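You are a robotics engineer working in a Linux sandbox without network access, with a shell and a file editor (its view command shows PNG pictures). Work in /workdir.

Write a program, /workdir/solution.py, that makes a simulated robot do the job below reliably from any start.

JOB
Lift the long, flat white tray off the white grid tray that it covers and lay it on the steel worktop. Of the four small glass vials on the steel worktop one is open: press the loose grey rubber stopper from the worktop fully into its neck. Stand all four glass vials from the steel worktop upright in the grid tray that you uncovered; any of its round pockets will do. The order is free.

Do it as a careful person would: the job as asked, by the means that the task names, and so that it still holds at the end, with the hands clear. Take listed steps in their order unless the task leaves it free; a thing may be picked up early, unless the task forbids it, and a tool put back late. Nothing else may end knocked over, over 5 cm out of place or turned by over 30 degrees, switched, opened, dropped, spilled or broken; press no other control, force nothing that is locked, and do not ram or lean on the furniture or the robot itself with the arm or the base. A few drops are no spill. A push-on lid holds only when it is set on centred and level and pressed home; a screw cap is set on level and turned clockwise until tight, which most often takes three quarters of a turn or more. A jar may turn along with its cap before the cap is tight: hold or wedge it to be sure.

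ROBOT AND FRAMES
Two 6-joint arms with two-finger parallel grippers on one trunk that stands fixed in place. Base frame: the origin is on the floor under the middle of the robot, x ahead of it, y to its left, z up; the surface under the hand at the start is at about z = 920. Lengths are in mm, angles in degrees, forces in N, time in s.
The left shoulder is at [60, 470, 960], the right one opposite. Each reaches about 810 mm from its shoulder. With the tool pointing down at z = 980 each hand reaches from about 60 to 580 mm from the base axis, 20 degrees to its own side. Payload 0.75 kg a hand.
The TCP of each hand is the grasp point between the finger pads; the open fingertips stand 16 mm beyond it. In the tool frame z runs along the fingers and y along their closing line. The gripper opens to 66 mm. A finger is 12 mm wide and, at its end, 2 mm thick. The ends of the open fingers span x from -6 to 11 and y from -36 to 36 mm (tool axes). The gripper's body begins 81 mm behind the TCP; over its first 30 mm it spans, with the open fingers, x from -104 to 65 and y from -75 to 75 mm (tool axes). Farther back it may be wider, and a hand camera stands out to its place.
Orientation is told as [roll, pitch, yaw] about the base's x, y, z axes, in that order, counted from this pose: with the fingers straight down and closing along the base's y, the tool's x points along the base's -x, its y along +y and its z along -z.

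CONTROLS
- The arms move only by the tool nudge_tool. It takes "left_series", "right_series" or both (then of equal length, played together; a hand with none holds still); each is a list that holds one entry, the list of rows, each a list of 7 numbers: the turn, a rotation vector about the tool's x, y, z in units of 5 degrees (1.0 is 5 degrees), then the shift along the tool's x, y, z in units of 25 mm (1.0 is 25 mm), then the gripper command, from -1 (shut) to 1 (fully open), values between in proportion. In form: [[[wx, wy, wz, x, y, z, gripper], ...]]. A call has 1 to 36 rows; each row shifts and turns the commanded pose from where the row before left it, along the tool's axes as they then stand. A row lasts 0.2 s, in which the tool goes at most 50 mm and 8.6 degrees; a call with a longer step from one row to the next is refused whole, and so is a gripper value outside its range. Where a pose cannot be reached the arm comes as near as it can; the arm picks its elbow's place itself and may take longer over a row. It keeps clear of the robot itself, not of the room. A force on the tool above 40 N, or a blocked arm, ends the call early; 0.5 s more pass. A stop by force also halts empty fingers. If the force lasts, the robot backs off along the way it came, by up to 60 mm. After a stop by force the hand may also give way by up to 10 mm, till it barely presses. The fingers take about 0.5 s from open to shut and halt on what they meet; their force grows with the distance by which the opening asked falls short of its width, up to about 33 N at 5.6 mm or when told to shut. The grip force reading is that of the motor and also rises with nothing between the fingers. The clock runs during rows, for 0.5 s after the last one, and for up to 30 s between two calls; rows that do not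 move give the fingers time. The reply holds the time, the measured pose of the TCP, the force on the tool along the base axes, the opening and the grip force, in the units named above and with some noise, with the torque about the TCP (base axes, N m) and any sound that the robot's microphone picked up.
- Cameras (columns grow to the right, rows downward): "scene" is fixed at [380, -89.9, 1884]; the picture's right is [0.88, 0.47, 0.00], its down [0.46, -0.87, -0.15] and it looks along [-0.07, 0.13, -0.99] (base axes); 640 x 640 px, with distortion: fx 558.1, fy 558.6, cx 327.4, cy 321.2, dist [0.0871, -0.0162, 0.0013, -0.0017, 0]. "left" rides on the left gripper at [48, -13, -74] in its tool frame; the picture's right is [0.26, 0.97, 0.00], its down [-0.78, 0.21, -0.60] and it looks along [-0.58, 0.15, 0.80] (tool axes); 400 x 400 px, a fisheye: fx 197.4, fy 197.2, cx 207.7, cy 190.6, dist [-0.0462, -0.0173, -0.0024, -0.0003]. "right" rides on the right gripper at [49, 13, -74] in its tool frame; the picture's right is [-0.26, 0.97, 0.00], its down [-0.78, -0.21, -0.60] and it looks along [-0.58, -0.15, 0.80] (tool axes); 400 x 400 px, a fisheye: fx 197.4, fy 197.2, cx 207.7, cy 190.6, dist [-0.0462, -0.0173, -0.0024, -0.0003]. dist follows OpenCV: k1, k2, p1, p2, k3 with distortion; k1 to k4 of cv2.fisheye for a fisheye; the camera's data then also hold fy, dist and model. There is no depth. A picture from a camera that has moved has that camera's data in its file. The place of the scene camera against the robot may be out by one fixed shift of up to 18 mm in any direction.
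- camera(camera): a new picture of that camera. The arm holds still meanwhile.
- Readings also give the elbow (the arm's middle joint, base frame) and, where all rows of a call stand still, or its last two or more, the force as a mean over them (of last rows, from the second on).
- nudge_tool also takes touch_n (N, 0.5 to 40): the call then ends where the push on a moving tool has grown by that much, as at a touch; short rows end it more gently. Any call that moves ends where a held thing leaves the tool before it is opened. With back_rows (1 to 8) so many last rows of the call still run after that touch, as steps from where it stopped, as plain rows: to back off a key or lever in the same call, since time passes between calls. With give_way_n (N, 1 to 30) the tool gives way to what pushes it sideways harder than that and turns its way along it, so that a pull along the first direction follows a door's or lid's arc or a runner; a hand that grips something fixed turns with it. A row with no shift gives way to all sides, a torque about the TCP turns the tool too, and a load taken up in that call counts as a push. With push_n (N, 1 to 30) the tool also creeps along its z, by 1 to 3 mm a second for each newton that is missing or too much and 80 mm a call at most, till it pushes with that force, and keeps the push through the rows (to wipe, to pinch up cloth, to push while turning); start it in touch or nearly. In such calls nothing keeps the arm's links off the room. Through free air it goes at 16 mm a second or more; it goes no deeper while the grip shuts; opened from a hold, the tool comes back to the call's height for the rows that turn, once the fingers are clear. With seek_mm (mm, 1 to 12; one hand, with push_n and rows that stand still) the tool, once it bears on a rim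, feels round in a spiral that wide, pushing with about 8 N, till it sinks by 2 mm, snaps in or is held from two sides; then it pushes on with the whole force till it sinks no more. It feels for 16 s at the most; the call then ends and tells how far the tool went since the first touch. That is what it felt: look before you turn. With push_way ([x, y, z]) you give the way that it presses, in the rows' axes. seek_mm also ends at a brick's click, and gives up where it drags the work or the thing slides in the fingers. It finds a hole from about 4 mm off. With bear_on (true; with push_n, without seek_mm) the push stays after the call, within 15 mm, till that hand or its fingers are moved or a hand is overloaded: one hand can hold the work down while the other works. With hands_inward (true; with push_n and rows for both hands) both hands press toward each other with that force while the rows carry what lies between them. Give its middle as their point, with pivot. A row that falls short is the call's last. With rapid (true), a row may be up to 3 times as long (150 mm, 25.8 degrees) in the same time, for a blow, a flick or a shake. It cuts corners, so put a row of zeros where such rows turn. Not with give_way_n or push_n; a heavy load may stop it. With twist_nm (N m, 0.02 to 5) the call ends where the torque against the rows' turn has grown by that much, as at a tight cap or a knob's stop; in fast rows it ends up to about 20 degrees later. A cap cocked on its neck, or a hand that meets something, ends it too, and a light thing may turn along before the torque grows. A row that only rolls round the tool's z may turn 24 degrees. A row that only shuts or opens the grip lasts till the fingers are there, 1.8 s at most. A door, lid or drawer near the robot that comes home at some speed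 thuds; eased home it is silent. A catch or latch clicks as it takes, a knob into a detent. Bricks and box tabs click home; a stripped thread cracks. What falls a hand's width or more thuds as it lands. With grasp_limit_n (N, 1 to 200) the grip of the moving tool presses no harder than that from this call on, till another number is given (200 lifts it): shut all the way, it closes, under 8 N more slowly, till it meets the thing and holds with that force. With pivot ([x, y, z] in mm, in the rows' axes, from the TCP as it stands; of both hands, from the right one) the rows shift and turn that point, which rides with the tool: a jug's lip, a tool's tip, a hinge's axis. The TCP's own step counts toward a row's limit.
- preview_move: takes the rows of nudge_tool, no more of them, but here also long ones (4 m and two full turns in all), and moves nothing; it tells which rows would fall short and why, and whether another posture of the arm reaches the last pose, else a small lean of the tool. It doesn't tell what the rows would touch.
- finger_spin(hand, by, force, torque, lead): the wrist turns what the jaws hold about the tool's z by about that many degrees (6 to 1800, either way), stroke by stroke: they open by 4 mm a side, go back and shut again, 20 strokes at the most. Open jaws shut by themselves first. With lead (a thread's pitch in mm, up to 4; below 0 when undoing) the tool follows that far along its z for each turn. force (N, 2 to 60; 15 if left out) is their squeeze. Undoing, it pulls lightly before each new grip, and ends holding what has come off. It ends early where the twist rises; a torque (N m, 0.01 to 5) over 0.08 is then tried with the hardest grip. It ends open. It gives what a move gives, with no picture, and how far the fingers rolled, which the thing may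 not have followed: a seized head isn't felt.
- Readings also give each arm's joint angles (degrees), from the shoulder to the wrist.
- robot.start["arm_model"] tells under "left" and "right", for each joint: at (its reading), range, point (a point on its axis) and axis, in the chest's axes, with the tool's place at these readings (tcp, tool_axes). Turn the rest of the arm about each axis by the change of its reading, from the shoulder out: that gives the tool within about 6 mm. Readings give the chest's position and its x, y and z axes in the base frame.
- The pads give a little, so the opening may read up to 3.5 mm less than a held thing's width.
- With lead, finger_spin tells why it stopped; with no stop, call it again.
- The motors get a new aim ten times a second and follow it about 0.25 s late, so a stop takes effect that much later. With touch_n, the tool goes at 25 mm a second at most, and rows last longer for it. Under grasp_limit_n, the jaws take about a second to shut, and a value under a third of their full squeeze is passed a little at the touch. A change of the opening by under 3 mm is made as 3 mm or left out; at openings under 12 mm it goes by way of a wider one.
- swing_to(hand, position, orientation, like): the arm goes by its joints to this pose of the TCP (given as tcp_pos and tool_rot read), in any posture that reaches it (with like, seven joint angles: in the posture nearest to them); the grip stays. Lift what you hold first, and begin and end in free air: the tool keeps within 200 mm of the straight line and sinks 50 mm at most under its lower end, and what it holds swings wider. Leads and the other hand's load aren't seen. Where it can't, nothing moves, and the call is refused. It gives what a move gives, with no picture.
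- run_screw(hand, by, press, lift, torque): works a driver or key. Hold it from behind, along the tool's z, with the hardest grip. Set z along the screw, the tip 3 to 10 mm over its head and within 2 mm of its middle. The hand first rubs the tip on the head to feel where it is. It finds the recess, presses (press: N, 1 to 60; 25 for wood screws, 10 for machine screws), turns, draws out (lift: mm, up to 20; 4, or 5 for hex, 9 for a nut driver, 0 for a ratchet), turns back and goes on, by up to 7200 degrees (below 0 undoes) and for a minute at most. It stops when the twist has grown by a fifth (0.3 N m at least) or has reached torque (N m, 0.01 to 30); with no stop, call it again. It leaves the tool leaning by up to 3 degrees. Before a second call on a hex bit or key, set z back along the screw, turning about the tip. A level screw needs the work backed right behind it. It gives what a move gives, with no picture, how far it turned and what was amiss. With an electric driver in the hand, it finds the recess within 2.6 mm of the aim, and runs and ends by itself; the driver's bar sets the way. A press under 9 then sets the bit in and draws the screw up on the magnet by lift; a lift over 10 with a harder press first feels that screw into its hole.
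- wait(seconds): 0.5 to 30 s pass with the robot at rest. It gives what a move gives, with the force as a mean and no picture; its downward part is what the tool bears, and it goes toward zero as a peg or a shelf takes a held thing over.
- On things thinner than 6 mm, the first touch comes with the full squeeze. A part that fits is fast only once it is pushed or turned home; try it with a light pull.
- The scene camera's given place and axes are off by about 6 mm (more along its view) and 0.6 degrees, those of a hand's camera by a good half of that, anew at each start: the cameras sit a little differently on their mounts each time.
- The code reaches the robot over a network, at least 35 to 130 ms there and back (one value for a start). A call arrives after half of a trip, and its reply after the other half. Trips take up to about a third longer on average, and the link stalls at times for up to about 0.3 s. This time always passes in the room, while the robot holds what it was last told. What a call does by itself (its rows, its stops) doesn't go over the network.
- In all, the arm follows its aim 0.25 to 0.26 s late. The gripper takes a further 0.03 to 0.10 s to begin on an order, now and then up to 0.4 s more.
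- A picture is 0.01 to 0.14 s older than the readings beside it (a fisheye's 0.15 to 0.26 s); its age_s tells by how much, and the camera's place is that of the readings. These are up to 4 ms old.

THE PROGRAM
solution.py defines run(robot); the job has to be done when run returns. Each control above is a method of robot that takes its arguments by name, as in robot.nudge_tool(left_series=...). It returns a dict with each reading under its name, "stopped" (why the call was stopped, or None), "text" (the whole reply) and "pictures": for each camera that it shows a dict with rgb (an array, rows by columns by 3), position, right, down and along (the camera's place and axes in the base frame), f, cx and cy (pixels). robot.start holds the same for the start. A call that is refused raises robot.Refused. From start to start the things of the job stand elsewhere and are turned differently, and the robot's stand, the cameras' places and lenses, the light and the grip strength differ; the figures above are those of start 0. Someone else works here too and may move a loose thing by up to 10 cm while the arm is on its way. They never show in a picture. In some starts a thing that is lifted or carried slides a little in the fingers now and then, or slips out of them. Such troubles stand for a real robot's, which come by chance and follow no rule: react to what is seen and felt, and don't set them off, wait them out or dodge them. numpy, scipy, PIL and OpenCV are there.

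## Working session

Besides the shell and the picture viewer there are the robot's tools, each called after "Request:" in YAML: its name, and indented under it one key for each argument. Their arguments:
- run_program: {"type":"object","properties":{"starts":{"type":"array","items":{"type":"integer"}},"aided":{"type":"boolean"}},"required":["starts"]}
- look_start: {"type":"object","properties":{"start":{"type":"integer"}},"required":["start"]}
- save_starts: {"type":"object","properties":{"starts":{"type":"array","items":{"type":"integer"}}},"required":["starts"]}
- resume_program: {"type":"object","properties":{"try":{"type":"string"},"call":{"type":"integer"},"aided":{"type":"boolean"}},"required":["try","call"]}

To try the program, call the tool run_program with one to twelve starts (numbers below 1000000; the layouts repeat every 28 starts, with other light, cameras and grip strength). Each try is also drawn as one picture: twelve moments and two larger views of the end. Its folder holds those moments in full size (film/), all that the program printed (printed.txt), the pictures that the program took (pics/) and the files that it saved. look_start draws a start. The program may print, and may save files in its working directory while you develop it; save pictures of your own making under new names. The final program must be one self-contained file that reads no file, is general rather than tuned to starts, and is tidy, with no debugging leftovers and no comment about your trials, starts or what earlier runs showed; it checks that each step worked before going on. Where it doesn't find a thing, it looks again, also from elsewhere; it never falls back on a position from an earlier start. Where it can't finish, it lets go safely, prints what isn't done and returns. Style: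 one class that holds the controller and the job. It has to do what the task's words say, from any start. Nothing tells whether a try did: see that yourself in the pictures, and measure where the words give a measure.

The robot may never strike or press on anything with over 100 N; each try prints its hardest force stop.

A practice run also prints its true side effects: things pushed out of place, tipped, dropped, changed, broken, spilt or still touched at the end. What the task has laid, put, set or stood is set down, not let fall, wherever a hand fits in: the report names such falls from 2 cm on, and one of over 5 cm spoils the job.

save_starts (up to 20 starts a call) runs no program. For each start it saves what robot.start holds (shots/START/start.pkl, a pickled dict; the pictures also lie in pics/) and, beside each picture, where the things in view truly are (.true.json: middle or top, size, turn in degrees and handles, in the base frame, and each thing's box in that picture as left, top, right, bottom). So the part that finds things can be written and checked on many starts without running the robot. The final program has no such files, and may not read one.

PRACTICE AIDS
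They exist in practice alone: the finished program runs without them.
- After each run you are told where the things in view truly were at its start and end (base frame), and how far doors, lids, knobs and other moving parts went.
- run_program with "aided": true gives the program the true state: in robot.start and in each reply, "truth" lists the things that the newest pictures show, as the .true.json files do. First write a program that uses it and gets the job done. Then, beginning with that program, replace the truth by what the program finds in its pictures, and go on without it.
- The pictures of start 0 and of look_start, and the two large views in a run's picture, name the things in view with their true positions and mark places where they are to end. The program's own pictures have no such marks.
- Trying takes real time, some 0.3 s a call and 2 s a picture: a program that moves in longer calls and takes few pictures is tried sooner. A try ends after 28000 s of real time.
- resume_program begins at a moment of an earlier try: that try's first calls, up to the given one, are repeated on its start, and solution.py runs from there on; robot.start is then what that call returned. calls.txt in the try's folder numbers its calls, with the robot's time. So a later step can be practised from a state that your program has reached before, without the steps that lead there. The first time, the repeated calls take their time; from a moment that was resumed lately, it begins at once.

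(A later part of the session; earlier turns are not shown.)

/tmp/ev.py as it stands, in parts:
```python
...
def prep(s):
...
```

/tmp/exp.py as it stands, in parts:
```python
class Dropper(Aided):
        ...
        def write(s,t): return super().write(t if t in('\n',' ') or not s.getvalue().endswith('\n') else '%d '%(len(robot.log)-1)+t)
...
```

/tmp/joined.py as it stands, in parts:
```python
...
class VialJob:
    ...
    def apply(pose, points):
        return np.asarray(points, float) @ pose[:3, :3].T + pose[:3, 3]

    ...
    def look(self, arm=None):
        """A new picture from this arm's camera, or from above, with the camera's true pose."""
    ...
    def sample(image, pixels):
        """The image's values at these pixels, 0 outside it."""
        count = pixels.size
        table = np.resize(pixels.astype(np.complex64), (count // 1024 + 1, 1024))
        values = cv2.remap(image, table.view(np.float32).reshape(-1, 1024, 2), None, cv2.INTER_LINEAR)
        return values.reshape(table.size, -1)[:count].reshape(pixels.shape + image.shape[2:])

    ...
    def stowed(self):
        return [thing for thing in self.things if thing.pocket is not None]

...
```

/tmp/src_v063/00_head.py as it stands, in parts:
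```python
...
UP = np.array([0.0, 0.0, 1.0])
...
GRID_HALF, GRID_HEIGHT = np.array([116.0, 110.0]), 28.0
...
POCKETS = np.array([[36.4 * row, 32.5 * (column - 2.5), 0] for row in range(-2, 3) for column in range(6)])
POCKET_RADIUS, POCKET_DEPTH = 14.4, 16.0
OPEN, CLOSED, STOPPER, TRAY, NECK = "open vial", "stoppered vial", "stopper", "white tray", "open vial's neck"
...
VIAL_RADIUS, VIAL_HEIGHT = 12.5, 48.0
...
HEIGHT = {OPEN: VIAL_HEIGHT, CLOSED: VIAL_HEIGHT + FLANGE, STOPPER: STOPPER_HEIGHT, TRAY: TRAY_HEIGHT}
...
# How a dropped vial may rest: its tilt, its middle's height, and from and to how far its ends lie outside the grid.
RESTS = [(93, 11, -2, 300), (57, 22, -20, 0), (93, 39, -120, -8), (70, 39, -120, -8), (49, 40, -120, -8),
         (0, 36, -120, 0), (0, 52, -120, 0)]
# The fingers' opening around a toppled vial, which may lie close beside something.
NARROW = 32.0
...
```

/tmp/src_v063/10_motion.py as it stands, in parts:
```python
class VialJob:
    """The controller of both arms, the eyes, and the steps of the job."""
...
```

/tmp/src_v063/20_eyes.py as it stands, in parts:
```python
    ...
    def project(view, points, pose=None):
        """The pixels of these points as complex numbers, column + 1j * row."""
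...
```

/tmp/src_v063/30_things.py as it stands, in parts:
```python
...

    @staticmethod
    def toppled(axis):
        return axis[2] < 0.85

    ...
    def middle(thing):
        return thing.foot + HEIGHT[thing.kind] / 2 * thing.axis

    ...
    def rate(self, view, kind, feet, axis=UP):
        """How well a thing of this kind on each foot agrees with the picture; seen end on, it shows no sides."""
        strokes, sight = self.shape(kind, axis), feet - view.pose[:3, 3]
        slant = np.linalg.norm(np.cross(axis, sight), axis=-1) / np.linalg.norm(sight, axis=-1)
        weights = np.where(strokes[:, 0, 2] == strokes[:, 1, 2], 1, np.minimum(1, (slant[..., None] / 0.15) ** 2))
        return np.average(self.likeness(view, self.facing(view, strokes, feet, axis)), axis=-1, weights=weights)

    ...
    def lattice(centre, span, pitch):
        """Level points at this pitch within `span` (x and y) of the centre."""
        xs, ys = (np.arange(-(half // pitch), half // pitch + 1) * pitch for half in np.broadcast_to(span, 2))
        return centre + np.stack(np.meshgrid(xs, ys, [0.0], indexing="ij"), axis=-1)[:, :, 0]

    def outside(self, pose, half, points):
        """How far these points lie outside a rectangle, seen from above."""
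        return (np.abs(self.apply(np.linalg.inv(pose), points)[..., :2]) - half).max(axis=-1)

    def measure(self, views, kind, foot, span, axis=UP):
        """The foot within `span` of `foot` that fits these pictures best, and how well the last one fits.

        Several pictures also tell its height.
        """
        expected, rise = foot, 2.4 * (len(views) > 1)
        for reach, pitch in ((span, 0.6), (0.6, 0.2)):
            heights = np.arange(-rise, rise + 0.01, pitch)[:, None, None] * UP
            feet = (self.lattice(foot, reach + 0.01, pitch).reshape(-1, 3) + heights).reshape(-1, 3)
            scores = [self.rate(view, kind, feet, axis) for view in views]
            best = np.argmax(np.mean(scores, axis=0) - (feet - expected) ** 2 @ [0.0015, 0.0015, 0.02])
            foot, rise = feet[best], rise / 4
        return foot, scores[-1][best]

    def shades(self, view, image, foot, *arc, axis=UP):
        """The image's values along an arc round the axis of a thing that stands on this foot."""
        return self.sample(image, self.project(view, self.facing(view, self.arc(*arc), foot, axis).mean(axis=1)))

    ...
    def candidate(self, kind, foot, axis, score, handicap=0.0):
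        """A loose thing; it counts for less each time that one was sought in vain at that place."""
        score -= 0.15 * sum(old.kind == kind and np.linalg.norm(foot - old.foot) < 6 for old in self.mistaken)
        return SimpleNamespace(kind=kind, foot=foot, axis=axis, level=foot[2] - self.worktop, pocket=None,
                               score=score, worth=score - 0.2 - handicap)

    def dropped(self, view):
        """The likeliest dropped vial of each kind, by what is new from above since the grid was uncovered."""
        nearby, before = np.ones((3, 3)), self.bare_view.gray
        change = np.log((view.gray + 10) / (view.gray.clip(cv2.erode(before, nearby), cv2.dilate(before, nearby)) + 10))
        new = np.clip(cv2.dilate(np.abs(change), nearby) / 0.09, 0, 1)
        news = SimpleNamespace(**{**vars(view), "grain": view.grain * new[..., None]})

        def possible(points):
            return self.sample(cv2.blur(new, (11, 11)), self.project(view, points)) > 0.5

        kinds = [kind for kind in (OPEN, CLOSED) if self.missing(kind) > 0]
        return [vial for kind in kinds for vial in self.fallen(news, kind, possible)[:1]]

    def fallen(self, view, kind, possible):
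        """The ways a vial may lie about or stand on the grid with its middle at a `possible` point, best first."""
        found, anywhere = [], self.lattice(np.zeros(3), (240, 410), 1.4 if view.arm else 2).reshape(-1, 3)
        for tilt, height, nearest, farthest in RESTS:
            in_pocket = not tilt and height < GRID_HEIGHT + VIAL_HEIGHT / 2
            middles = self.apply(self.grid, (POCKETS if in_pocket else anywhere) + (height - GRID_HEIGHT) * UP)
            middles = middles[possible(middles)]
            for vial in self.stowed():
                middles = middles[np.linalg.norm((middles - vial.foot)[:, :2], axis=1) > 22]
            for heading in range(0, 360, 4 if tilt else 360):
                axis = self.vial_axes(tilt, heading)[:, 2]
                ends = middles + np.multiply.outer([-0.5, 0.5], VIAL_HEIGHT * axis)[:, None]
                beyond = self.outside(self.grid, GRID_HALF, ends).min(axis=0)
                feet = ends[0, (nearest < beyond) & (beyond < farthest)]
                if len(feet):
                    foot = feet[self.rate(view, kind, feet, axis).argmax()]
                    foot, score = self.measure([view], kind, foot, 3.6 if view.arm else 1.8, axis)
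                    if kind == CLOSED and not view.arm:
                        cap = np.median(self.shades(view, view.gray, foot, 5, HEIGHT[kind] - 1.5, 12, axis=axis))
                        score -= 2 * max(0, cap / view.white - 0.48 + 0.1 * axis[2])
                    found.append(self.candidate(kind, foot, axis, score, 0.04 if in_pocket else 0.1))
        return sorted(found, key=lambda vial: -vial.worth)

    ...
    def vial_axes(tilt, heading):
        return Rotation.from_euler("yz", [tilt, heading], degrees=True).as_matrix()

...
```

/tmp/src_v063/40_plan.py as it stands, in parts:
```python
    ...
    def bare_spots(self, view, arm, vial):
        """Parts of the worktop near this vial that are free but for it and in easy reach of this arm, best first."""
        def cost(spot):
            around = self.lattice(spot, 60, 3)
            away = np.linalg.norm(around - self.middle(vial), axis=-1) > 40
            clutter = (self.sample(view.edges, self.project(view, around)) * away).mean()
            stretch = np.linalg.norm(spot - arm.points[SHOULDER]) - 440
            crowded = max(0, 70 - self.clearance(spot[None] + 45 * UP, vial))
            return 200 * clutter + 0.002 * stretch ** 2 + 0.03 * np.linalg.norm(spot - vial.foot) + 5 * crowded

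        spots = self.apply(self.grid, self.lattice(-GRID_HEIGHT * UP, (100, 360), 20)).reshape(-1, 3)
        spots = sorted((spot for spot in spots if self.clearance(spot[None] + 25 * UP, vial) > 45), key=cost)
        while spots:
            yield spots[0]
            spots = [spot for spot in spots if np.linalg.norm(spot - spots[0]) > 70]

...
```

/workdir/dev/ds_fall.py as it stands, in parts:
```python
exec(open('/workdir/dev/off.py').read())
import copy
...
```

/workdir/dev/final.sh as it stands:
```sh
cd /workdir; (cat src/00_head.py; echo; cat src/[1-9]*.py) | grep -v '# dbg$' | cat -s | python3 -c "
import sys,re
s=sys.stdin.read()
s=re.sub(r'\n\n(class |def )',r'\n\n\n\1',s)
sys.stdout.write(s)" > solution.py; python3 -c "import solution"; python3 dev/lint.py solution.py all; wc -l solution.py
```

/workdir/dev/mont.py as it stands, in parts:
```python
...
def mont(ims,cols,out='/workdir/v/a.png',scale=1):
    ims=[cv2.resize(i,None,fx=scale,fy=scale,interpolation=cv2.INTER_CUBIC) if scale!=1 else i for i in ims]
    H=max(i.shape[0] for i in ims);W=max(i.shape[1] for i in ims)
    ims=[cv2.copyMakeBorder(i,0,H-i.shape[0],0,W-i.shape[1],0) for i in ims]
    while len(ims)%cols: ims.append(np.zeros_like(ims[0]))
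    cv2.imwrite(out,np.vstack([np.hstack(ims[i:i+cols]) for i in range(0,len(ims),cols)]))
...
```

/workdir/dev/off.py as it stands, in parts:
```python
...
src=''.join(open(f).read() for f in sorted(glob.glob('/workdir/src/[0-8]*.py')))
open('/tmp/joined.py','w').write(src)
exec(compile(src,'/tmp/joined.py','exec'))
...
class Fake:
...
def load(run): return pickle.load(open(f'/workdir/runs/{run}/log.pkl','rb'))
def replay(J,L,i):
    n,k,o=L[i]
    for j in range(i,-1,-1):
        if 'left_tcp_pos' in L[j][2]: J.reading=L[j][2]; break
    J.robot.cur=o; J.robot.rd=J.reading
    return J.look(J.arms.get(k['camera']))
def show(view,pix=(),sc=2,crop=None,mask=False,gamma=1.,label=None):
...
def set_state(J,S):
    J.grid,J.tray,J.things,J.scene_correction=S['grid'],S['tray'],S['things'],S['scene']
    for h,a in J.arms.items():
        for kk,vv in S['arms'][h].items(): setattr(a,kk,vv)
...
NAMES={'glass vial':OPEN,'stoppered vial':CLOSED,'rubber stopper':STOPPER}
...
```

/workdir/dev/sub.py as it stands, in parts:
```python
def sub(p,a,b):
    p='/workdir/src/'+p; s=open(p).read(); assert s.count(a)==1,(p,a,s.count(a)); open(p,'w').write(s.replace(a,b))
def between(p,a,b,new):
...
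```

Request:
run_program:
  starts: [588,589,591,593,596,598,602,607]
  aided: true

```text
start 588: the program ran to its end; ended at 981 s after 539 calls; force stops 0; side effects: none; picture: runs/065_start588/film.png
truly, at the start (base frame, mm): flat white tray middle [430.0, 50.0, 957.0], turned -90.0 degrees; steel worktop top [426.0, 197.0, 920.0], turned -90.0 degrees; glass vial middle [328.0, -199.0, 944.0], turned 172.0 degrees; side grid tray middle [430.0, 50.0, 934.0], turned -90.0 degrees; stoppered vial middle [530.0, 250.0, 944.0], turned -90.0 degrees; stoppered vial middle [520.0, -150.0, 944.0], turned -90.0 degrees; stoppered vial middle [360.0, -250.0, 944.0], turned -90.0 degrees; rubber stopper middle [330.0, -150.0, 925.0], turned -90.0 degrees; rubber stopper middle [360.0, -250.0, 966.0], turned -90.0 degrees; rubber stopper middle [520.0, -150.0, 966.0], turned -90.0 degrees; rubber stopper middle [530.0, 250.0, 966.0], turned -90.0 degrees
truly, at the end (base frame, mm): flat white tray middle [363.0, 411.0, 929.0], turned -91.0 degrees; steel worktop top [426.0, 197.0, 920.0], turned -90.0 degrees; glass vial middle [358.0, -31.0, 956.0], turned 84.0 degrees; side grid tray middle [430.0, 50.0, 934.0], turned -90.0 degrees; stoppered vial middle [357.0, 33.0, 956.0], turned -61.0 degrees; stoppered vial middle [430.0, -32.0, 956.0], turned -24.0 degrees; stoppered vial middle [503.0, -32.0, 956.0], turned -82.0 degrees; rubber stopper middle [357.0, 33.0, 978.0], turned -61.0 degrees; rubber stopper middle [358.0, -31.0, 978.0], turned -82.0 degrees; rubber stopper middle [430.0, -32.0, 978.0], turned -24.0 degrees; rubber stopper middle [503.0, -32.0, 978.0], turned -82.0 degrees
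truly, parts that move: lane stop peg slides from 0 (shut) to 25 (open) mm: 0 at the start, 0 to 0 on the way, 0 at the end; main switch turns from 0 (shut) to 60 (open) degrees: 60 at the start, 60 to 60 on the way, 60 at the end; infeed switch turns from 0 (shut) to 60 (open) degrees: 0 at the start, 0 to 0 on the way, 0 at the end; outfeed switch turns from 0 (shut) to 60 (open) degrees: 0 at the start, 0 to 0 on the way, 0 at the end
116 DROP 38 from 40
124 TIPPED glass vial [367.0, -99.0, 931.0] 94
127 Setback: the open vial is not where it was
173 TIPPED glass vial [428.0, -308.0, 931.0] 95
267 DROP 13 from 42
341 DROP 10 from 44
348 TIPPED stoppered vial [456.0, 120.0, 958.0] 92

start 589: the program ran to its end; ended at 1129 s after 595 calls; force stops 0; side effects: none; picture: runs/065_start589/film.png
truly, at the start (base frame, mm): flat white tray middle [430.0, 50.0, 957.0], turned -90.0 degrees; steel worktop top [426.0, 197.0, 920.0], turned -90.0 degrees; glass vial middle [434.0, -293.0, 944.0], turned 72.0 degrees; side grid tray middle [430.0, 50.0, 934.0], turned -90.0 degrees; stoppered vial middle [530.0, 250.0, 944.0], turned -90.0 degrees; stoppered vial middle [520.0, -150.0, 944.0], turned -90.0 degrees; stoppered vial middle [360.0, -250.0, 944.0], turned -90.0 degrees; rubber stopper middle [360.0, -250.0, 966.0], turned -90.0 degrees; rubber stopper middle [330.0, -150.0, 925.0], turned -90.0 degrees; rubber stopper middle [520.0, -150.0, 966.0], turned -90.0 degrees; rubber stopper middle [530.0, 250.0, 966.0], turned -90.0 degrees
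truly, at the end (base frame, mm): flat white tray middle [362.0, 369.0, 929.0], turned -91.0 degrees; steel worktop top [426.0, 197.0, 920.0], turned -90.0 degrees; glass vial middle [358.0, -30.0, 956.0], turned 93.0 degrees; side grid tray middle [430.0, 50.0, 934.0], turned -90.0 degrees; stoppered vial middle [465.0, 131.0, 956.0], turned -168.0 degrees; stoppered vial middle [430.0, -32.0, 956.0], turned -97.0 degrees; stoppered vial middle [503.0, -32.0, 956.0], turned -81.0 degrees; rubber stopper middle [358.0, -30.0, 978.0], turned -83.0 degrees; rubber stopper middle [465.0, 131.0, 978.0], turned -168.0 degrees; rubber stopper middle [430.0, -32.0, 978.0], turned -97.0 degrees; rubber stopper middle [503.0, -32.0, 978.0], turned -81.0 degrees
truly, parts that move: lane stop peg slides from 0 (shut) to 25 (open) mm: 0 at the start, 0 to 0 on the way, 0 at the end; infeed switch turns from 0 (shut) to 60 (open) degrees: 0 at the start, 0 to 0 on the way, 0 at the end; main switch turns from 0 (shut) to 60 (open) degrees: 60 at the start, 60 to 60 on the way, 60 at the end
122 DROP 29 from 41
129 TIPPED glass vial [497.0, -125.0, 931.0] 95
169 TIPPED glass vial [532.0, -248.0, 931.0] 94
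274 DROP 39 from 43
352 DROP 61 from 39
359 TIPPED stoppered vial [513.0, 184.0, 931.0] 93
406 TIPPED stoppered vial [529.0, 228.0, 931.0] 93

start 591: the program ran to its end; ended at 1534 s after 762 calls; force stops 0; side effects: out vial tipped; picture: runs/065_start591/film.png
truly, at the start (base frame, mm): flat white tray middle [430.0, 50.0, 957.0], turned -90.0 degrees; steel worktop top [426.0, 197.0, 920.0], turned -90.0 degrees; glass vial middle [440.0, -212.0, 944.0], turned 170.0 degrees; side grid tray middle [430.0, 50.0, 934.0], turned -90.0 degrees; stoppered vial middle [530.0, 250.0, 944.0], turned -90.0 degrees; stoppered vial middle [520.0, -150.0, 944.0], turned -90.0 degrees; stoppered vial middle [360.0, -250.0, 944.0], turned -90.0 degrees; rubber stopper middle [360.0, -250.0, 966.0], turned -90.0 degrees; rubber stopper middle [330.0, -150.0, 925.0], turned -90.0 degrees; rubber stopper middle [520.0, -150.0, 966.0], turned -90.0 degrees; rubber stopper middle [530.0, 250.0, 966.0], turned -90.0 degrees
truly, at the end (base frame, mm): flat white tray middle [363.0, 371.0, 929.0], turned -90.0 degrees; steel worktop top [426.0, 197.0, 920.0], turned -90.0 degrees; glass vial middle [358.0, -31.0, 956.0], turned 163.0 degrees; side grid tray middle [430.0, 50.0, 934.0], turned -90.0 degrees; stoppered vial middle [513.0, 408.0, 931.0], turned 0.0 degrees; stoppered vial middle [430.0, -32.0, 956.0], turned 38.0 degrees; stoppered vial middle [503.0, -32.0, 956.0], turned -81.0 degrees; rubber stopper middle [358.0, -31.0, 978.0], turned -81.0 degrees; rubber stopper middle [430.0, -32.0, 978.0], turned 38.0 degrees; rubber stopper middle [503.0, -32.0, 978.0], turned -81.0 degrees
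truly, parts that move: lane stop peg slides from 0 (shut) to 25 (open) mm: 0 at the start, 0 to 0 on the way, 0 at the end; infeed switch turns from 0 (shut) to 60 (open) degrees: 0 at the start, 0 to 0 on the way, 0 at the end; main switch turns from 0 (shut) to 60 (open) degrees: 60 at the start, 60 to 60 on the way, 60 at the end; outfeed switch turns from 0 (shut) to 60 (open) degrees: 0 at the start, 0 to 0 on the way, 0 at the end; fill button slides from 0 (shut) to 4 (open) mm: -0 at the start, -0 to -0 on the way, -0 at the end; doser plunger slides from 0 (shut) to 20 (open) mm: -0 at the start, -0 to -0 on the way, -0 at the end
116 DROP 81 from 40
124 TIPPED glass vial [426.0, -107.0, 931.0] 95
166 TIPPED glass vial [409.0, -131.0, 931.0] 95
273 DROP 30 from 40
281 TIPPED stoppered vial [488.0, -104.0, 931.0] 93
320 TIPPED stoppered vial [511.0, -151.0, 931.0] 94
424 DROP 39 from 41
431 TIPPED stoppered vial [489.0, 240.0, 931.0] 94
468 TIPPED stoppered vial [513.0, 408.0, 931.0] 93

start 593: the program ran to its end; ended at 1102 s after 620 calls; force stops 1, the hardest at 40 N; side effects: none; picture: runs/065_start593/film.png
truly, at the start (base frame, mm): flat white tray middle [430.0, 50.0, 957.0], turned -90.0 degrees; steel worktop top [426.0, 197.0, 920.0], turned -90.0 degrees; glass vial middle [317.0, -113.0, 944.0], turned 100.0 degrees; side grid tray middle [430.0, 50.0, 934.0], turned -90.0 degrees; stoppered vial middle [530.0, 250.0, 944.0], turned -90.0 degrees; stoppered vial middle [520.0, -150.0, 944.0], turned -90.0 degrees; stoppered vial middle [360.0, -250.0, 944.0], turned -90.0 degrees; rubber stopper middle [330.0, -150.0, 925.0], turned -90.0 degrees; rubber stopper middle [360.0, -250.0, 966.0], turned -90.0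 degrees; rubber stopper middle [520.0, -150.0, 966.0], turned -90.0 degrees; rubber stopper middle [530.0, 250.0, 966.0], turned -90.0 degrees
truly, at the end (base frame, mm): flat white tray middle [368.0, 390.0, 929.0], turned -90.0 degrees; steel worktop top [426.0, 197.0, 920.0], turned -90.0 degrees; glass vial middle [357.0, -31.0, 956.0], turned -11.0 degrees; side grid tray middle [430.0, 50.0, 934.0], turned -90.0 degrees; stoppered vial middle [429.0, 132.0, 956.0], turned -164.0 degrees; stoppered vial middle [430.0, -32.0, 956.0], turned -93.0 degrees; stoppered vial middle [503.0, -32.0, 956.0], turned -82.0 degrees; rubber stopper middle [357.0, -31.0, 978.0], turned -82.0 degrees; rubber stopper middle [429.0, 132.0, 978.0], turned -164.0 degrees; rubber stopper middle [430.0, -32.0, 978.0], turned -93.0 degrees; rubber stopper middle [503.0, -32.0, 978.0], turned -82.0 degrees
truly, parts that move: lane stop peg slides from 0 (shut) to 25 (open) mm: 0 at the start, 0 to 0 on the way, 0 at the end; infeed switch turns from 0 (shut) to 60 (open) degrees: 0 at the start, 0 to 0 on the way, 0 at the end
122 DROP 75 from 43
129 TIPPED glass vial [387.0, -114.0, 931.0] 95
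167 TIPPED glass vial [408.0, -131.0, 931.0] 95
278 DROP 80 from 42
286 TIPPED stoppered vial [479.0, -100.0, 931.0] 93
320 TIPPED stoppered vial [507.0, -150.0, 931.0] 93
420 DROP 23 from 40

start 596: the program ran to its end; ended at 1416 s after 636 calls; force stops 0; side effects: out vial tipped; picture: runs/065_start596/film.png
truly, at the start (base frame, mm): flat white tray middle [430.0, 150.0, 957.0], turned -90.0 degrees; steel worktop top [426.0, 297.0, 920.0], turned -90.0 degrees; glass vial middle [449.0, -41.0, 944.0], turned 58.0 degrees; side grid tray middle [430.0, 150.0, 934.0], turned -90.0 degrees; stoppered vial middle [530.0, 350.0, 944.0], turned -90.0 degrees; stoppered vial middle [520.0, -50.0, 944.0], turned -90.0 degrees; stoppered vial middle [360.0, -150.0, 944.0], turned -90.0 degrees; rubber stopper middle [360.0, -150.0, 966.0], turned -90.0 degrees; rubber stopper middle [330.0, -50.0, 925.0], turned -90.0 degrees; rubber stopper middle [520.0, -50.0, 966.0], turned -90.0 degrees; rubber stopper middle [530.0, 350.0, 966.0], turned -90.0 degrees
truly, at the end (base frame, mm): flat white tray middle [361.0, 470.0, 929.0], turned -90.0 degrees; steel worktop top [426.0, 297.0, 920.0], turned -90.0 degrees; glass vial middle [358.0, 69.0, 956.0], turned 172.0 degrees; side grid tray middle [430.0, 150.0, 934.0], turned -90.0 degrees; stoppered vial middle [502.0, 231.0, 956.0], turned -102.0 degrees; stoppered vial middle [450.0, 20.0, 931.0], turned -51.0 degrees; stoppered vial middle [429.0, 69.0, 956.0], turned 107.0 degrees; rubber stopper middle [358.0, 69.0, 978.0], turned -80.0 degrees; rubber stopper middle [429.0, 69.0, 978.0], turned 107.0 degrees; steel dish middle [330.0, -510.0, 929.0], turned -90.0 degrees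; rubber stopper middle [502.0, 231.0, 978.0], turned -102.0 degrees; rubber stopper middle [430.0, 11.0, 930.0], turned -51.0 degrees
truly, parts that move: lane stop peg slides from 0 (shut) to 25 (open) mm: 0 at the start, 0 to 0 on the way, 0 at the end; infeed switch turns from 0 (shut) to 60 (open) degrees: 0 at the start, 0 to 0 on the way, 0 at the end; main switch turns from 0 (shut) to 60 (open) degrees: 60 at the start, 60 to 60 on the way, 60 at the end; outfeed switch turns from 0 (shut) to 60 (open) degrees: 0 at the start, 0 to 0 on the way, 0 at the end; fill button slides from 0 (shut) to 4 (open) mm: -0 at the start, -0 to -0 on the way, -0 at the end
118 DROP 67 from 44
126 TIPPED glass vial [418.0, 17.0, 931.0] 95
168 TIPPED glass vial [434.0, -209.0, 931.0] 95
171 Setback: the open vial is not where it was
278 DROP 18 from 42
286 TIPPED stoppered vial [447.0, 18.0, 931.0] 93
362 DROP 68 from 41
370 TIPPED stoppered vial [450.0, 20.0, 931.0] 93
370 TIPPED stoppered vial [384.0, 10.0, 931.0] 93
375 Setback: neither arm has a free way to a vial
416 TIPPED stoppered vial [371.0, -170.0, 931.0] 94
510 Setback: the stoppered vial is not where it was

start 598: the program ran to its end; ended at 994 s after 472 calls; force stops 0; side effects: out vial tipped; picture: runs/065_start598/film.png
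truly, at the start (base frame, mm): flat white tray middle [430.0, -50.0, 957.0], turned -90.0 degrees; steel worktop top [427.0, 97.0, 920.0], turned -90.0 degrees; glass vial middle [438.0, -255.0, 944.0], turned -97.0 degrees; side grid tray middle [430.0, -50.0, 934.0], turned -90.0 degrees; stoppered vial middle [530.0, 150.0, 944.0], turned -90.0 degrees; stoppered vial middle [520.0, -250.0, 944.0], turned -90.0 degrees; stoppered vial middle [360.0, -350.0, 944.0], turned -90.0 degrees; rubber stopper middle [360.0, -350.0, 966.0], turned -90.0 degrees; rubber stopper middle [330.0, -250.0, 925.0], turned -90.0 degrees; rubber stopper middle [520.0, -250.0, 966.0], turned -90.0 degrees; rubber stopper middle [530.0, 150.0, 966.0], turned -90.0 degrees
truly, at the end (base frame, mm): flat white tray middle [361.0, 290.0, 929.0], turned -91.0 degrees; steel worktop top [427.0, 97.0, 920.0], turned -90.0 degrees; glass vial middle [430.0, -132.0, 956.0], turned -102.0 degrees; side grid tray middle [430.0, -50.0, 934.0], turned -90.0 degrees; stoppered vial middle [388.0, 23.0, 960.0], turned -106.0 degrees; stoppered vial middle [502.0, -132.0, 956.0], turned -45.0 degrees; stoppered vial middle [360.0, -350.0, 944.0], turned -90.0 degrees; rubber stopper middle [330.0, -250.0, 925.0], turned -90.0 degrees; rubber stopper middle [360.0, -350.0, 966.0], turned -90.0 degrees; rubber stopper middle [378.0, 11.0, 977.0], turned -106.0 degrees; rubber stopper middle [502.0, -132.0, 978.0], turned -45.0 degrees
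truly, parts that move: lane stop peg slides from 0 (shut) to 25 (open) mm: 0 at the start, 0 to 0 on the way, 0 at the end
120 DROP 71 from 40
127 TIPPED glass vial [471.0, -209.0, 931.0] 95
167 TIPPED glass vial [428.0, -229.0, 931.0] 95
271 DROP 7 from 42
279 TIPPED stoppered vial [507.0, -121.0, 960.0] 49
291 Setback: the stoppered vial is not where it was
394 DROP 14 from 39
401 TIPPED stoppered vial [388.0, 23.0, 960.0] 41

start 602: the program ran to its end; ended at 1175 s after 509 calls; force stops 0; side effects: out vial tipped; sample vial tipped; picture: runs/065_start602/film.png
truly, at the start (base frame, mm): flat white tray middle [530.0, 50.0, 957.0], turned -90.0 degrees; steel worktop top [527.0, 197.0, 920.0], turned -90.0 degrees; glass vial middle [567.0, -298.0, 944.0], turned 68.0 degrees; side grid tray middle [530.0, 50.0, 934.0], turned -90.0 degrees; stoppered vial middle [630.0, 250.0, 944.0], turned -90.0 degrees; stoppered vial middle [620.0, -150.0, 944.0], turned -90.0 degrees; stoppered vial middle [460.0, -250.0, 944.0], turned -90.0 degrees; rubber stopper middle [460.0, -250.0, 966.0], turned -90.0 degrees; rubber stopper middle [430.0, -150.0, 925.0], turned -90.0 degrees; rubber stopper middle [620.0, -150.0, 966.0], turned -90.0 degrees; doser plunger middle [625.0, 750.0, 1138.0], slid to -0.0 (shut 0.0, open 20.0); digital scale middle [480.0, 970.0, 929.0], turned -90.0 degrees
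truly, at the end (base frame, mm): flat white tray middle [459.0, 371.0, 929.0], turned -90.0 degrees; steel worktop top [527.0, 197.0, 920.0], turned -90.0 degrees; glass vial middle [458.0, -31.0, 956.0], turned 68.0 degrees; side grid tray middle [530.0, 50.0, 934.0], turned -90.0 degrees; stoppered vial middle [530.0, 131.0, 956.0], turned -104.0 degrees; stoppered vial middle [529.0, -75.0, 931.0], turned -78.0 degrees; stoppered vial middle [541.0, -21.0, 958.0], turned -37.0 degrees; rubber stopper middle [458.0, -31.0, 978.0], turned -84.0 degrees; rubber stopper middle [530.0, 131.0, 978.0], turned -104.0 degrees
truly, parts that move: doser plunger slides from 0 (shut) to 20 (open) mm: -0 at the start, -0 to -0 on the way, -0 at the end; lane stop peg slides from 0 (shut) to 25 (open) mm: 0 at the start, 0 to 0 on the way, 0 at the end; infeed switch turns from 0 (shut) to 60 (open) degrees: 0 at the start, 0 to 0 on the way, 0 at the end; main switch turns from 0 (shut) to 60 (open) degrees: 60 at the start, 60 to 60 on the way, 60 at the end
44 Setback: the white tray is not where it was
149 DROP 47 from 41
157 TIPPED glass vial [519.0, -81.0, 931.0] 94
198 TIPPED glass vial [510.0, -129.0, 931.0] 94
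304 DROP 22 from 45
312 TIPPED stoppered vial [529.0, -75.0, 931.0] 93
380 DROP 13 from 76
386 TIPPED stoppered vial [540.0, -21.0, 958.0] 94
391 Setback: neither arm has a free way to a vial
468 TIPPED stoppered vial [541.0, -21.0, 958.0] 94

start 607: the program ran to its end; ended at 1086 s after 599 calls; force stops 0; side effects: none; picture: runs/065_start607/film.png
truly, at the start (base frame, mm): flat white tray middle [480.0, 0.0, 957.0], turned -90.0 degrees; steel worktop top [477.0, 147.0, 920.0], turned -90.0 degrees; glass vial middle [426.0, -201.0, 944.0], turned 1.0 degrees; side grid tray middle [480.0, 0.0, 934.0], turned -90.0 degrees; stoppered vial middle [580.0, 200.0, 944.0], turned -90.0 degrees; stoppered vial middle [570.0, -200.0, 944.0], turned -90.0 degrees; stoppered vial middle [410.0, -300.0, 944.0], turned -90.0 degrees; rubber stopper middle [380.0, -200.0, 925.0], turned -90.0 degrees; rubber stopper middle [410.0, -300.0, 966.0], turned -90.0 degrees; rubber stopper middle [570.0, -200.0, 966.0], turned -90.0 degrees; rubber stopper middle [580.0, 200.0, 966.0], turned -90.0 degrees
truly, at the end (base frame, mm): flat white tray middle [410.0, 320.0, 929.0], turned -90.0 degrees; steel worktop top [477.0, 147.0, 920.0], turned -90.0 degrees; glass vial middle [406.0, 80.0, 956.0], turned 124.0 degrees; side grid tray middle [480.0, 0.0, 934.0], turned -90.0 degrees; stoppered vial middle [479.0, 81.0, 956.0], turned -107.0 degrees; stoppered vial middle [553.0, 80.0, 956.0], turned 160.0 degrees; stoppered vial middle [407.0, -81.0, 956.0], turned -67.0 degrees; rubber stopper middle [406.0, 80.0, 978.0], turned -77.0 degrees; rubber stopper middle [407.0, -81.0, 978.0], turned -67.0 degrees; rubber stopper middle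 [479.0, 81.0, 978.0], turned -107.0 degrees
truly, parts that move: lane stop peg slides from 0 (shut) to 25 (open) mm: 0 at the start, 0 to 0 on the way, 0 at the end; doser plunger slides from 0 (shut) to 20 (open) mm: -0 at the start, -0 to -0 on the way, -0 at the end; main switch turns from 0 (shut) to 60 (open) degrees: 60 at the start, 60 to 60 on the way, 60 at the end
121 DROP 4 from 40
129 TIPPED glass vial [404.0, -67.0, 959.0] 82
232 DROP 14 from 41
240 TIPPED stoppered vial [476.0, -70.0, 959.0] 67
349 DROP 72 from 41
356 TIPPED stoppered vial [555.0, 154.0, 931.0] 93
401 TIPPED stoppered vial [542.0, 301.0, 931.0] 93
```

```bash
cd /workdir; sh dev/final.sh; grep -E 'survey|Setback|inspect|right |measured' runs/065_start591/out.txt | awk '$1>=425' | cut -c1-170 | head -9; echo;  grep -E 'survey|Setback|inspect|right |measured' runs/065_start598/out.txt | awk '$1>=395' | cut -c1-170 | head -16; cat > /tmp/t4.py <<'E'
exec(open('/workdir/dev/off.py').read())
ims=[]
for run,idx,c in (('065_start591',[468],[513,408,931.]),('065_start598',[401,404,409,412],[388,23,960.])):
    L=load(run); J=VialJob(Fake(L[0][2]))
    for i in idx:
        while L[i][0]!='camera' : i-=1
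        set_state(J,L[i][2]['state']); v=replay(J,L,i)
        p=J.project(v,np.array(c)); r=60 if v.arm is None else 100
        ims.append(show(v,[],sc=300/(2*r),crop=(p.real-r,p.imag-r,p.real+r,p.imag+r),label=f'{i}'))
mont(ims,5)
E
python3 /tmp/t4.py
```

```text
1509 solution.py
425 Setback: the stoppered vial is not in the fingers
431 survey stoppered 468,253 0.87 L12; stoppered 361,-249 0.86; stopper 330,-148 0.81;
436 inspect [ 467.65  253.09  931.89] [ 0.91 -0.41 -0.05] (array([ 464.02,  251.94,  931.89]), array([ 0.94, -0.34, -0.05]), np.float64(0.88))
436 right stoppered vial [ 464.02  251.94  931.89] [ 0.94 -0.34 -0.05] left 106 [ 0.  0. -1.] [-0. -0. -1.]
439 measured stoppered vial [-0.2  0.2  0. ] 0.9
442 measured stoppered vial [ 0.  -0.2 -0.2] 0.87
468 survey stoppered 361,-249 0.86; stopper 330,-148 0.80;
468 stow stoppered vial [ 361.2  -249.    919.63] right 24 38
471 measured stoppered vial [ 0.4  2.4  0. ] 0.93

395 Setback: the stoppered vial is not in the fingers
401 survey stoppered 357,-351 0.81; stopper 327,-251 0.77; stoppered 170,232 0.53 L12;
406 inspect [ 169.82  232.33  931.82] [ 0.94  0.34 -0.05] (array([ 185.49,  214.19,  931.82]), array([ 0.03,  1.  , -0.05]), np.float64(0.19))
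406 Setback: the stoppered vial is not where it was
408 survey stoppered 357,-352 0.80; stopper 327,-251 0.78; stoppered 394,44 0.46 L31;
413 inspect [ 393.89   43.86  950.36] [-0.35 -0.87  0.34] (array([ 401.59,   40.11,  950.36]), array([-0.8 , -0.5 ,  0.34]), np.float64(0.63))
413 right stoppered vial [ 401.59   40.11  950.36] [-0.8  -0.5   0.34] left -42 [ 0.29  0.18 -0.94] [-0.   -0.77 -0.64]
416 measured stoppered vial [ 2.4  0.2  0. ] 0.4
416 Setback: the stoppered vial is not where it was
420 survey stoppered 357,-352 0.81; stopper 327,-251 0.77; stoppered 394,44 0.47 L31;
425 inspect [ 393.89   43.86  950.36] [-0.35 -0.87  0.34] (array([ 391.04,   44.8 ,  959.82]), array([-0.24, -0.97, -0.05]), np.float64(0.54))
425 right stoppered vial [ 391.04   44.8   959.82] [-0.24 -0.97 -0.05] right -27 [ 0.19  0.74 -0.64] [ 0.48  0.48 -0.73]
428 measured stoppered vial [ 1.   4.2  0. ] 0.3
428 Setback: the stoppered vial is not where it was
432 survey stoppered 357,-352 0.82; stopper 327,-251 0.78; stoppered 394,44 0.47 L31;
437 inspect [ 393.89   43.86  950.36] [-0.35 -0.87  0.34] (array([ 390.19,   15.32,  943.82]), array([-0.08,  0.75,  0.66]), np.float64(0.57))
```

View /workdir/v/a.png

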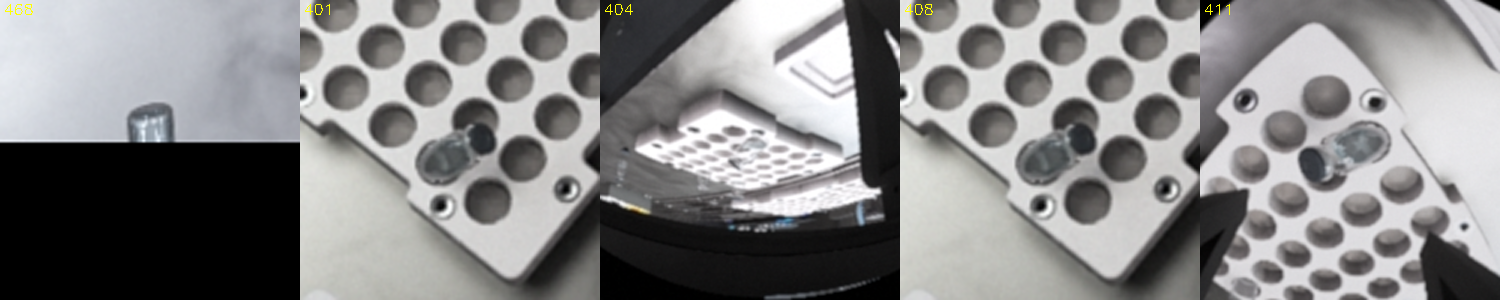

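```bash
cd /workdir; cat > /tmp/e.py <<'E'
exec(open('/workdir/dev/sub.py').read())
sub('40_plan.py','''            clutter = (self.sample(view.edges, self.project(view, around)) * away).mean()
''','''            clutter = ((1 - self.sample(1 - view.edges, self.project(view, around))) * away).mean()
''')
sub('40_plan.py','''        """Parts of the worktop near this vial that are free but for it and in easy reach of this arm, best first."""''',
'''        """Spots near this vial that are seen to be free but for it and lie in easy reach of this arm, best first."""''')
sub('00_head.py','''RESTS = [(93, 11, -2, 300), (57, 22, -20, 0), (93, 39, -120, -8), (70, 39, -120, -8), (49, 40, -120, -8),
         (0, 36, -120, 0), (0, 52, -120, 0)]
''','''RESTS = [(93, 11, -2, 300), (57, 22, -20, 0), (93, 38.5, -120, -8), (0, 52, -120, 0)]
# How it may stand or lean in a pocket: its tilt, its middle's height, and how far that lies off the pocket's axis.
LEANS = [(0, 36, 0), (40, 40, 10), (50, 40, 11), (60, 39.5, 11.7), (70, 39, 12.3), (80, 39, 14)]
''')
s=open('src/30_things.py').read()
a=s.index('    def fallen(self'); b=s.index('    @staticmethod\n    def vial_axes')
s=s[:a]+'''    def ways_to_rest(self, pitch, possible):
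        """How a dropped vial may rest with its middle at a `possible` point: its axis and its middles each."""
        def axes(tilt):
            return [self.vial_axes(tilt, heading)[:, 2] for heading in range(0, 360, 4 if tilt else 360)]

        anywhere = self.lattice(np.zeros(3), (240, 410), pitch).reshape(-1, 3)
        for tilt, height, nearest, farthest in RESTS:
            middles = self.apply(self.grid, anywhere + (height - GRID_HEIGHT) * UP)
            middles = middles[possible(middles)]
            for axis in axes(tilt):
                ends = middles + np.multiply.outer([-0.5, 0.5], VIAL_HEIGHT * axis)[:, None]
                beyond = self.outside(self.grid, GRID_HALF, ends).min(axis=0)
                yield axis, middles[(nearest < beyond) & (beyond < farthest)]
        for tilt, height, off in LEANS:
            for axis in axes(tilt):
                way = np.r_[axis[:2], 0] / max(np.hypot(*axis[:2]), 0.1)
                middles = self.apply(self.grid, POCKETS + (height - GRID_HEIGHT) * UP) + off * way
                yield axis, middles[possible(middles)]

    def fallen(self, view, kind, possible):
        """The dropped vials that this picture may show with their middles at `possible` points, best first."""
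        found = []
        for axis, middles in self.ways_to_rest(1.4 if view.arm else 2, possible):
            for vial in self.stowed():
                middles = middles[np.linalg.norm((middles - vial.foot)[:, :2], axis=1) > 22]
            if len(middles):
                feet = middles - VIAL_HEIGHT / 2 * axis
                foot = feet[self.rate(view, kind, feet, axis).argmax()]
                foot, score = self.measure([view], kind, foot, 3.6 if view.arm else 1.8, axis)
                if kind == CLOSED and not view.arm:
                    cap = np.median(self.shades(view, view.gray, foot, 5, HEIGHT[kind] - 1.5, 12, axis=axis))
                    score -= 2 * max(0, cap / view.white - 0.48 + 0.1 * axis[2])
                in_pocket = not self.toppled(axis) and foot[2] < self.grid[2, 3] - POCKET_DEPTH / 2
                found.append(self.candidate(kind, foot, axis, score, 0.04 if in_pocket else 0.1))
        return sorted(found, key=lambda vial: -vial.worth)

'''+s[b:]
open('src/30_things.py','w').write(s)
sub('30_things.py','''            return self.sample(cv2.blur(new, (11, 11)), self.project(view, points)) > 0.5
''','''            return self.sample(widely_new, self.project(view, points)) > 0.5
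''')
sub('30_things.py','''        news = SimpleNamespace(**{**vars(view), "grain": view.grain * new[..., None]})
''','''        news = SimpleNamespace(**{**vars(view), "grain": view.grain * new[..., None]})
        widely_new = cv2.blur(new, (11, 11))
''')
E
python3 /tmp/e.py; python3 /tmp/mk.py | head -2; cat > /tmp/t12.py <<'E'
import glob as G
import sys
SRC=sys.argv[2]
t=open('/workdir/dev/off.py').read().replace('/workdir/src/',SRC+'/').replace('/tmp/joined.py','/tmp/joined%s.py'%sys.argv[1])
__name__='x'; exec(open('/tmp/ev.py').read().replace("exec(open('/workdir/dev/off.py').read())","exec(t)"))
if sys.argv[1]=='1': sys.exit()
seen=set()
for k,s in enumerate(S):
    for t in s['odd']:
        key=(s['run'],tuple(np.round(np.array(t['centre'])/6)))
        if t['centre'][2]<935 or key in seen: continue
        seen.add(key); J,v=prep(s); t0=time.time(); d=J.dropped(v); dt=time.time()-t0
        u=min(d,key=lambda u:np.linalg.norm((J.middle(u)-t['centre'])[:2]))
        line=f"{s['run'][4:]} {t['name'][:5]} {t['tilt']}: scene {np.degrees(np.arccos(u.axis[2])):.0f} off {np.linalg.norm((u.foot+24*u.axis-t['centre'])[:2]):.0f} {u.score:.2f} {dt:.0f}s"
        for h in [h for h in H if h['run']==s['run'] and h['by']=='inspect' and 0<h['i']-s['i']<20][:2]:
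            J=VialJob(Fake(h['start'])); set_state(J,h['state']); J.reading=h['rd']; J.robot.rd=h['rd']; J.robot.cur={'pictures':{h['cam']:h['pic']}}
            v=J.look(J.arms[h['cam']]); c=np.array(t['centre'])
            w=J.fallen(v,NAMES[t['name']],lambda p:np.linalg.norm((p-c)[:,:2],axis=1)<24)[0]
            line+=f" | hand {np.degrees(np.arccos(w.axis[2])):.0f} {w.score:.2f}"
        print(line)
E
(python3 /tmp/t12.py 0 /tmp/src_v063 > /tmp/o0 2>&1 & python3 /tmp/t12.py 2 /workdir/src > /tmp/o1 2>&1; wait); paste -d'\n' /tmp/o0 /tmp/o1
```

```text
209 Counter({('glass vial', True, True): 106, ('stoppered vial', True, True): 36, ('glass vial', False, False): 5, ('stoppered vial', False, False): 5, ('stoppered vial', True, False): 2}) 65
618 Counter({('remeasure', 'glass vial', True): 304, ('remeasure', 'stoppered vial', True): 165, ('inspect', 'glass vial', True): 87, ('remeasure', 'stoppered vial', False): 51, ('inspect', 'stoppered vial', True): 35, ('remeasure', 'glass vial', False): 30, ('inspect', 'stoppered vial', False): 29, ('inspect', 'glass vial', False): 3})
start0 glass 56: scene 93 off 2 0.33 3s
start0 glass 56: scene 93 off 2 0.33 3s
start3 glass 69: scene 70 off 0 0.50 4s
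start3 glass 69: scene 70 off 0 0.51 4s
start23 glass 63: scene 49 off 2 0.50 3s | hand 93 0.61
start23 glass 63: scene 50 off 2 0.51 3s | hand 60 0.65
start7 stopp 50: scene 49 off 1 0.54 3s | hand 49 0.58 | hand 49 0.59
start7 stopp 50: scene 50 off 1 0.53 2s | hand 40 0.83 | hand 40 0.79
start14 stopp 51: scene 49 off 2 0.56 2s | hand 93 0.57
start14 stopp 51: scene 50 off 2 0.54 2s | hand 40 0.69
start5 glass 72: scene 70 off 2 0.42 3s | hand 93 0.45
start5 glass 72: scene 70 off 2 0.42 3s | hand 80 0.47
start588 stopp 92: scene 93 off 3 0.52 2s | hand 93 0.74
start588 stopp 92: scene 93 off 3 0.52 3s | hand 93 0.75
start598 stopp 49: scene 49 off 2 0.51 3s | hand 70 0.72
start598 stopp 49: scene 93 off 478 0.50 3s | hand 70 0.72
start598 stopp 41: scene 93 off 292 0.53 4s | hand 70 0.53 | hand 70 0.63
start598 stopp 41: scene 93 off 292 0.53 3s | hand 0 0.46 | hand 40 0.63
start602 stopp 94: scene 93 off 55 0.71 3s | hand 49 0.50 | hand 49 0.55
start602 stopp 94: scene 93 off 55 0.71 3s | hand 50 0.61 | hand 50 0.70
start607 glass 82: scene 93 off 1 0.51 3s | hand 93 0.51
start607 glass 82: scene 93 off 1 0.51 4s | hand 93 0.52
start607 stopp 67: scene 49 off 4 0.56 2s | hand 70 0.68
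start607 stopp 67: scene 60 off 2 0.58 2s | hand 70 0.68
```

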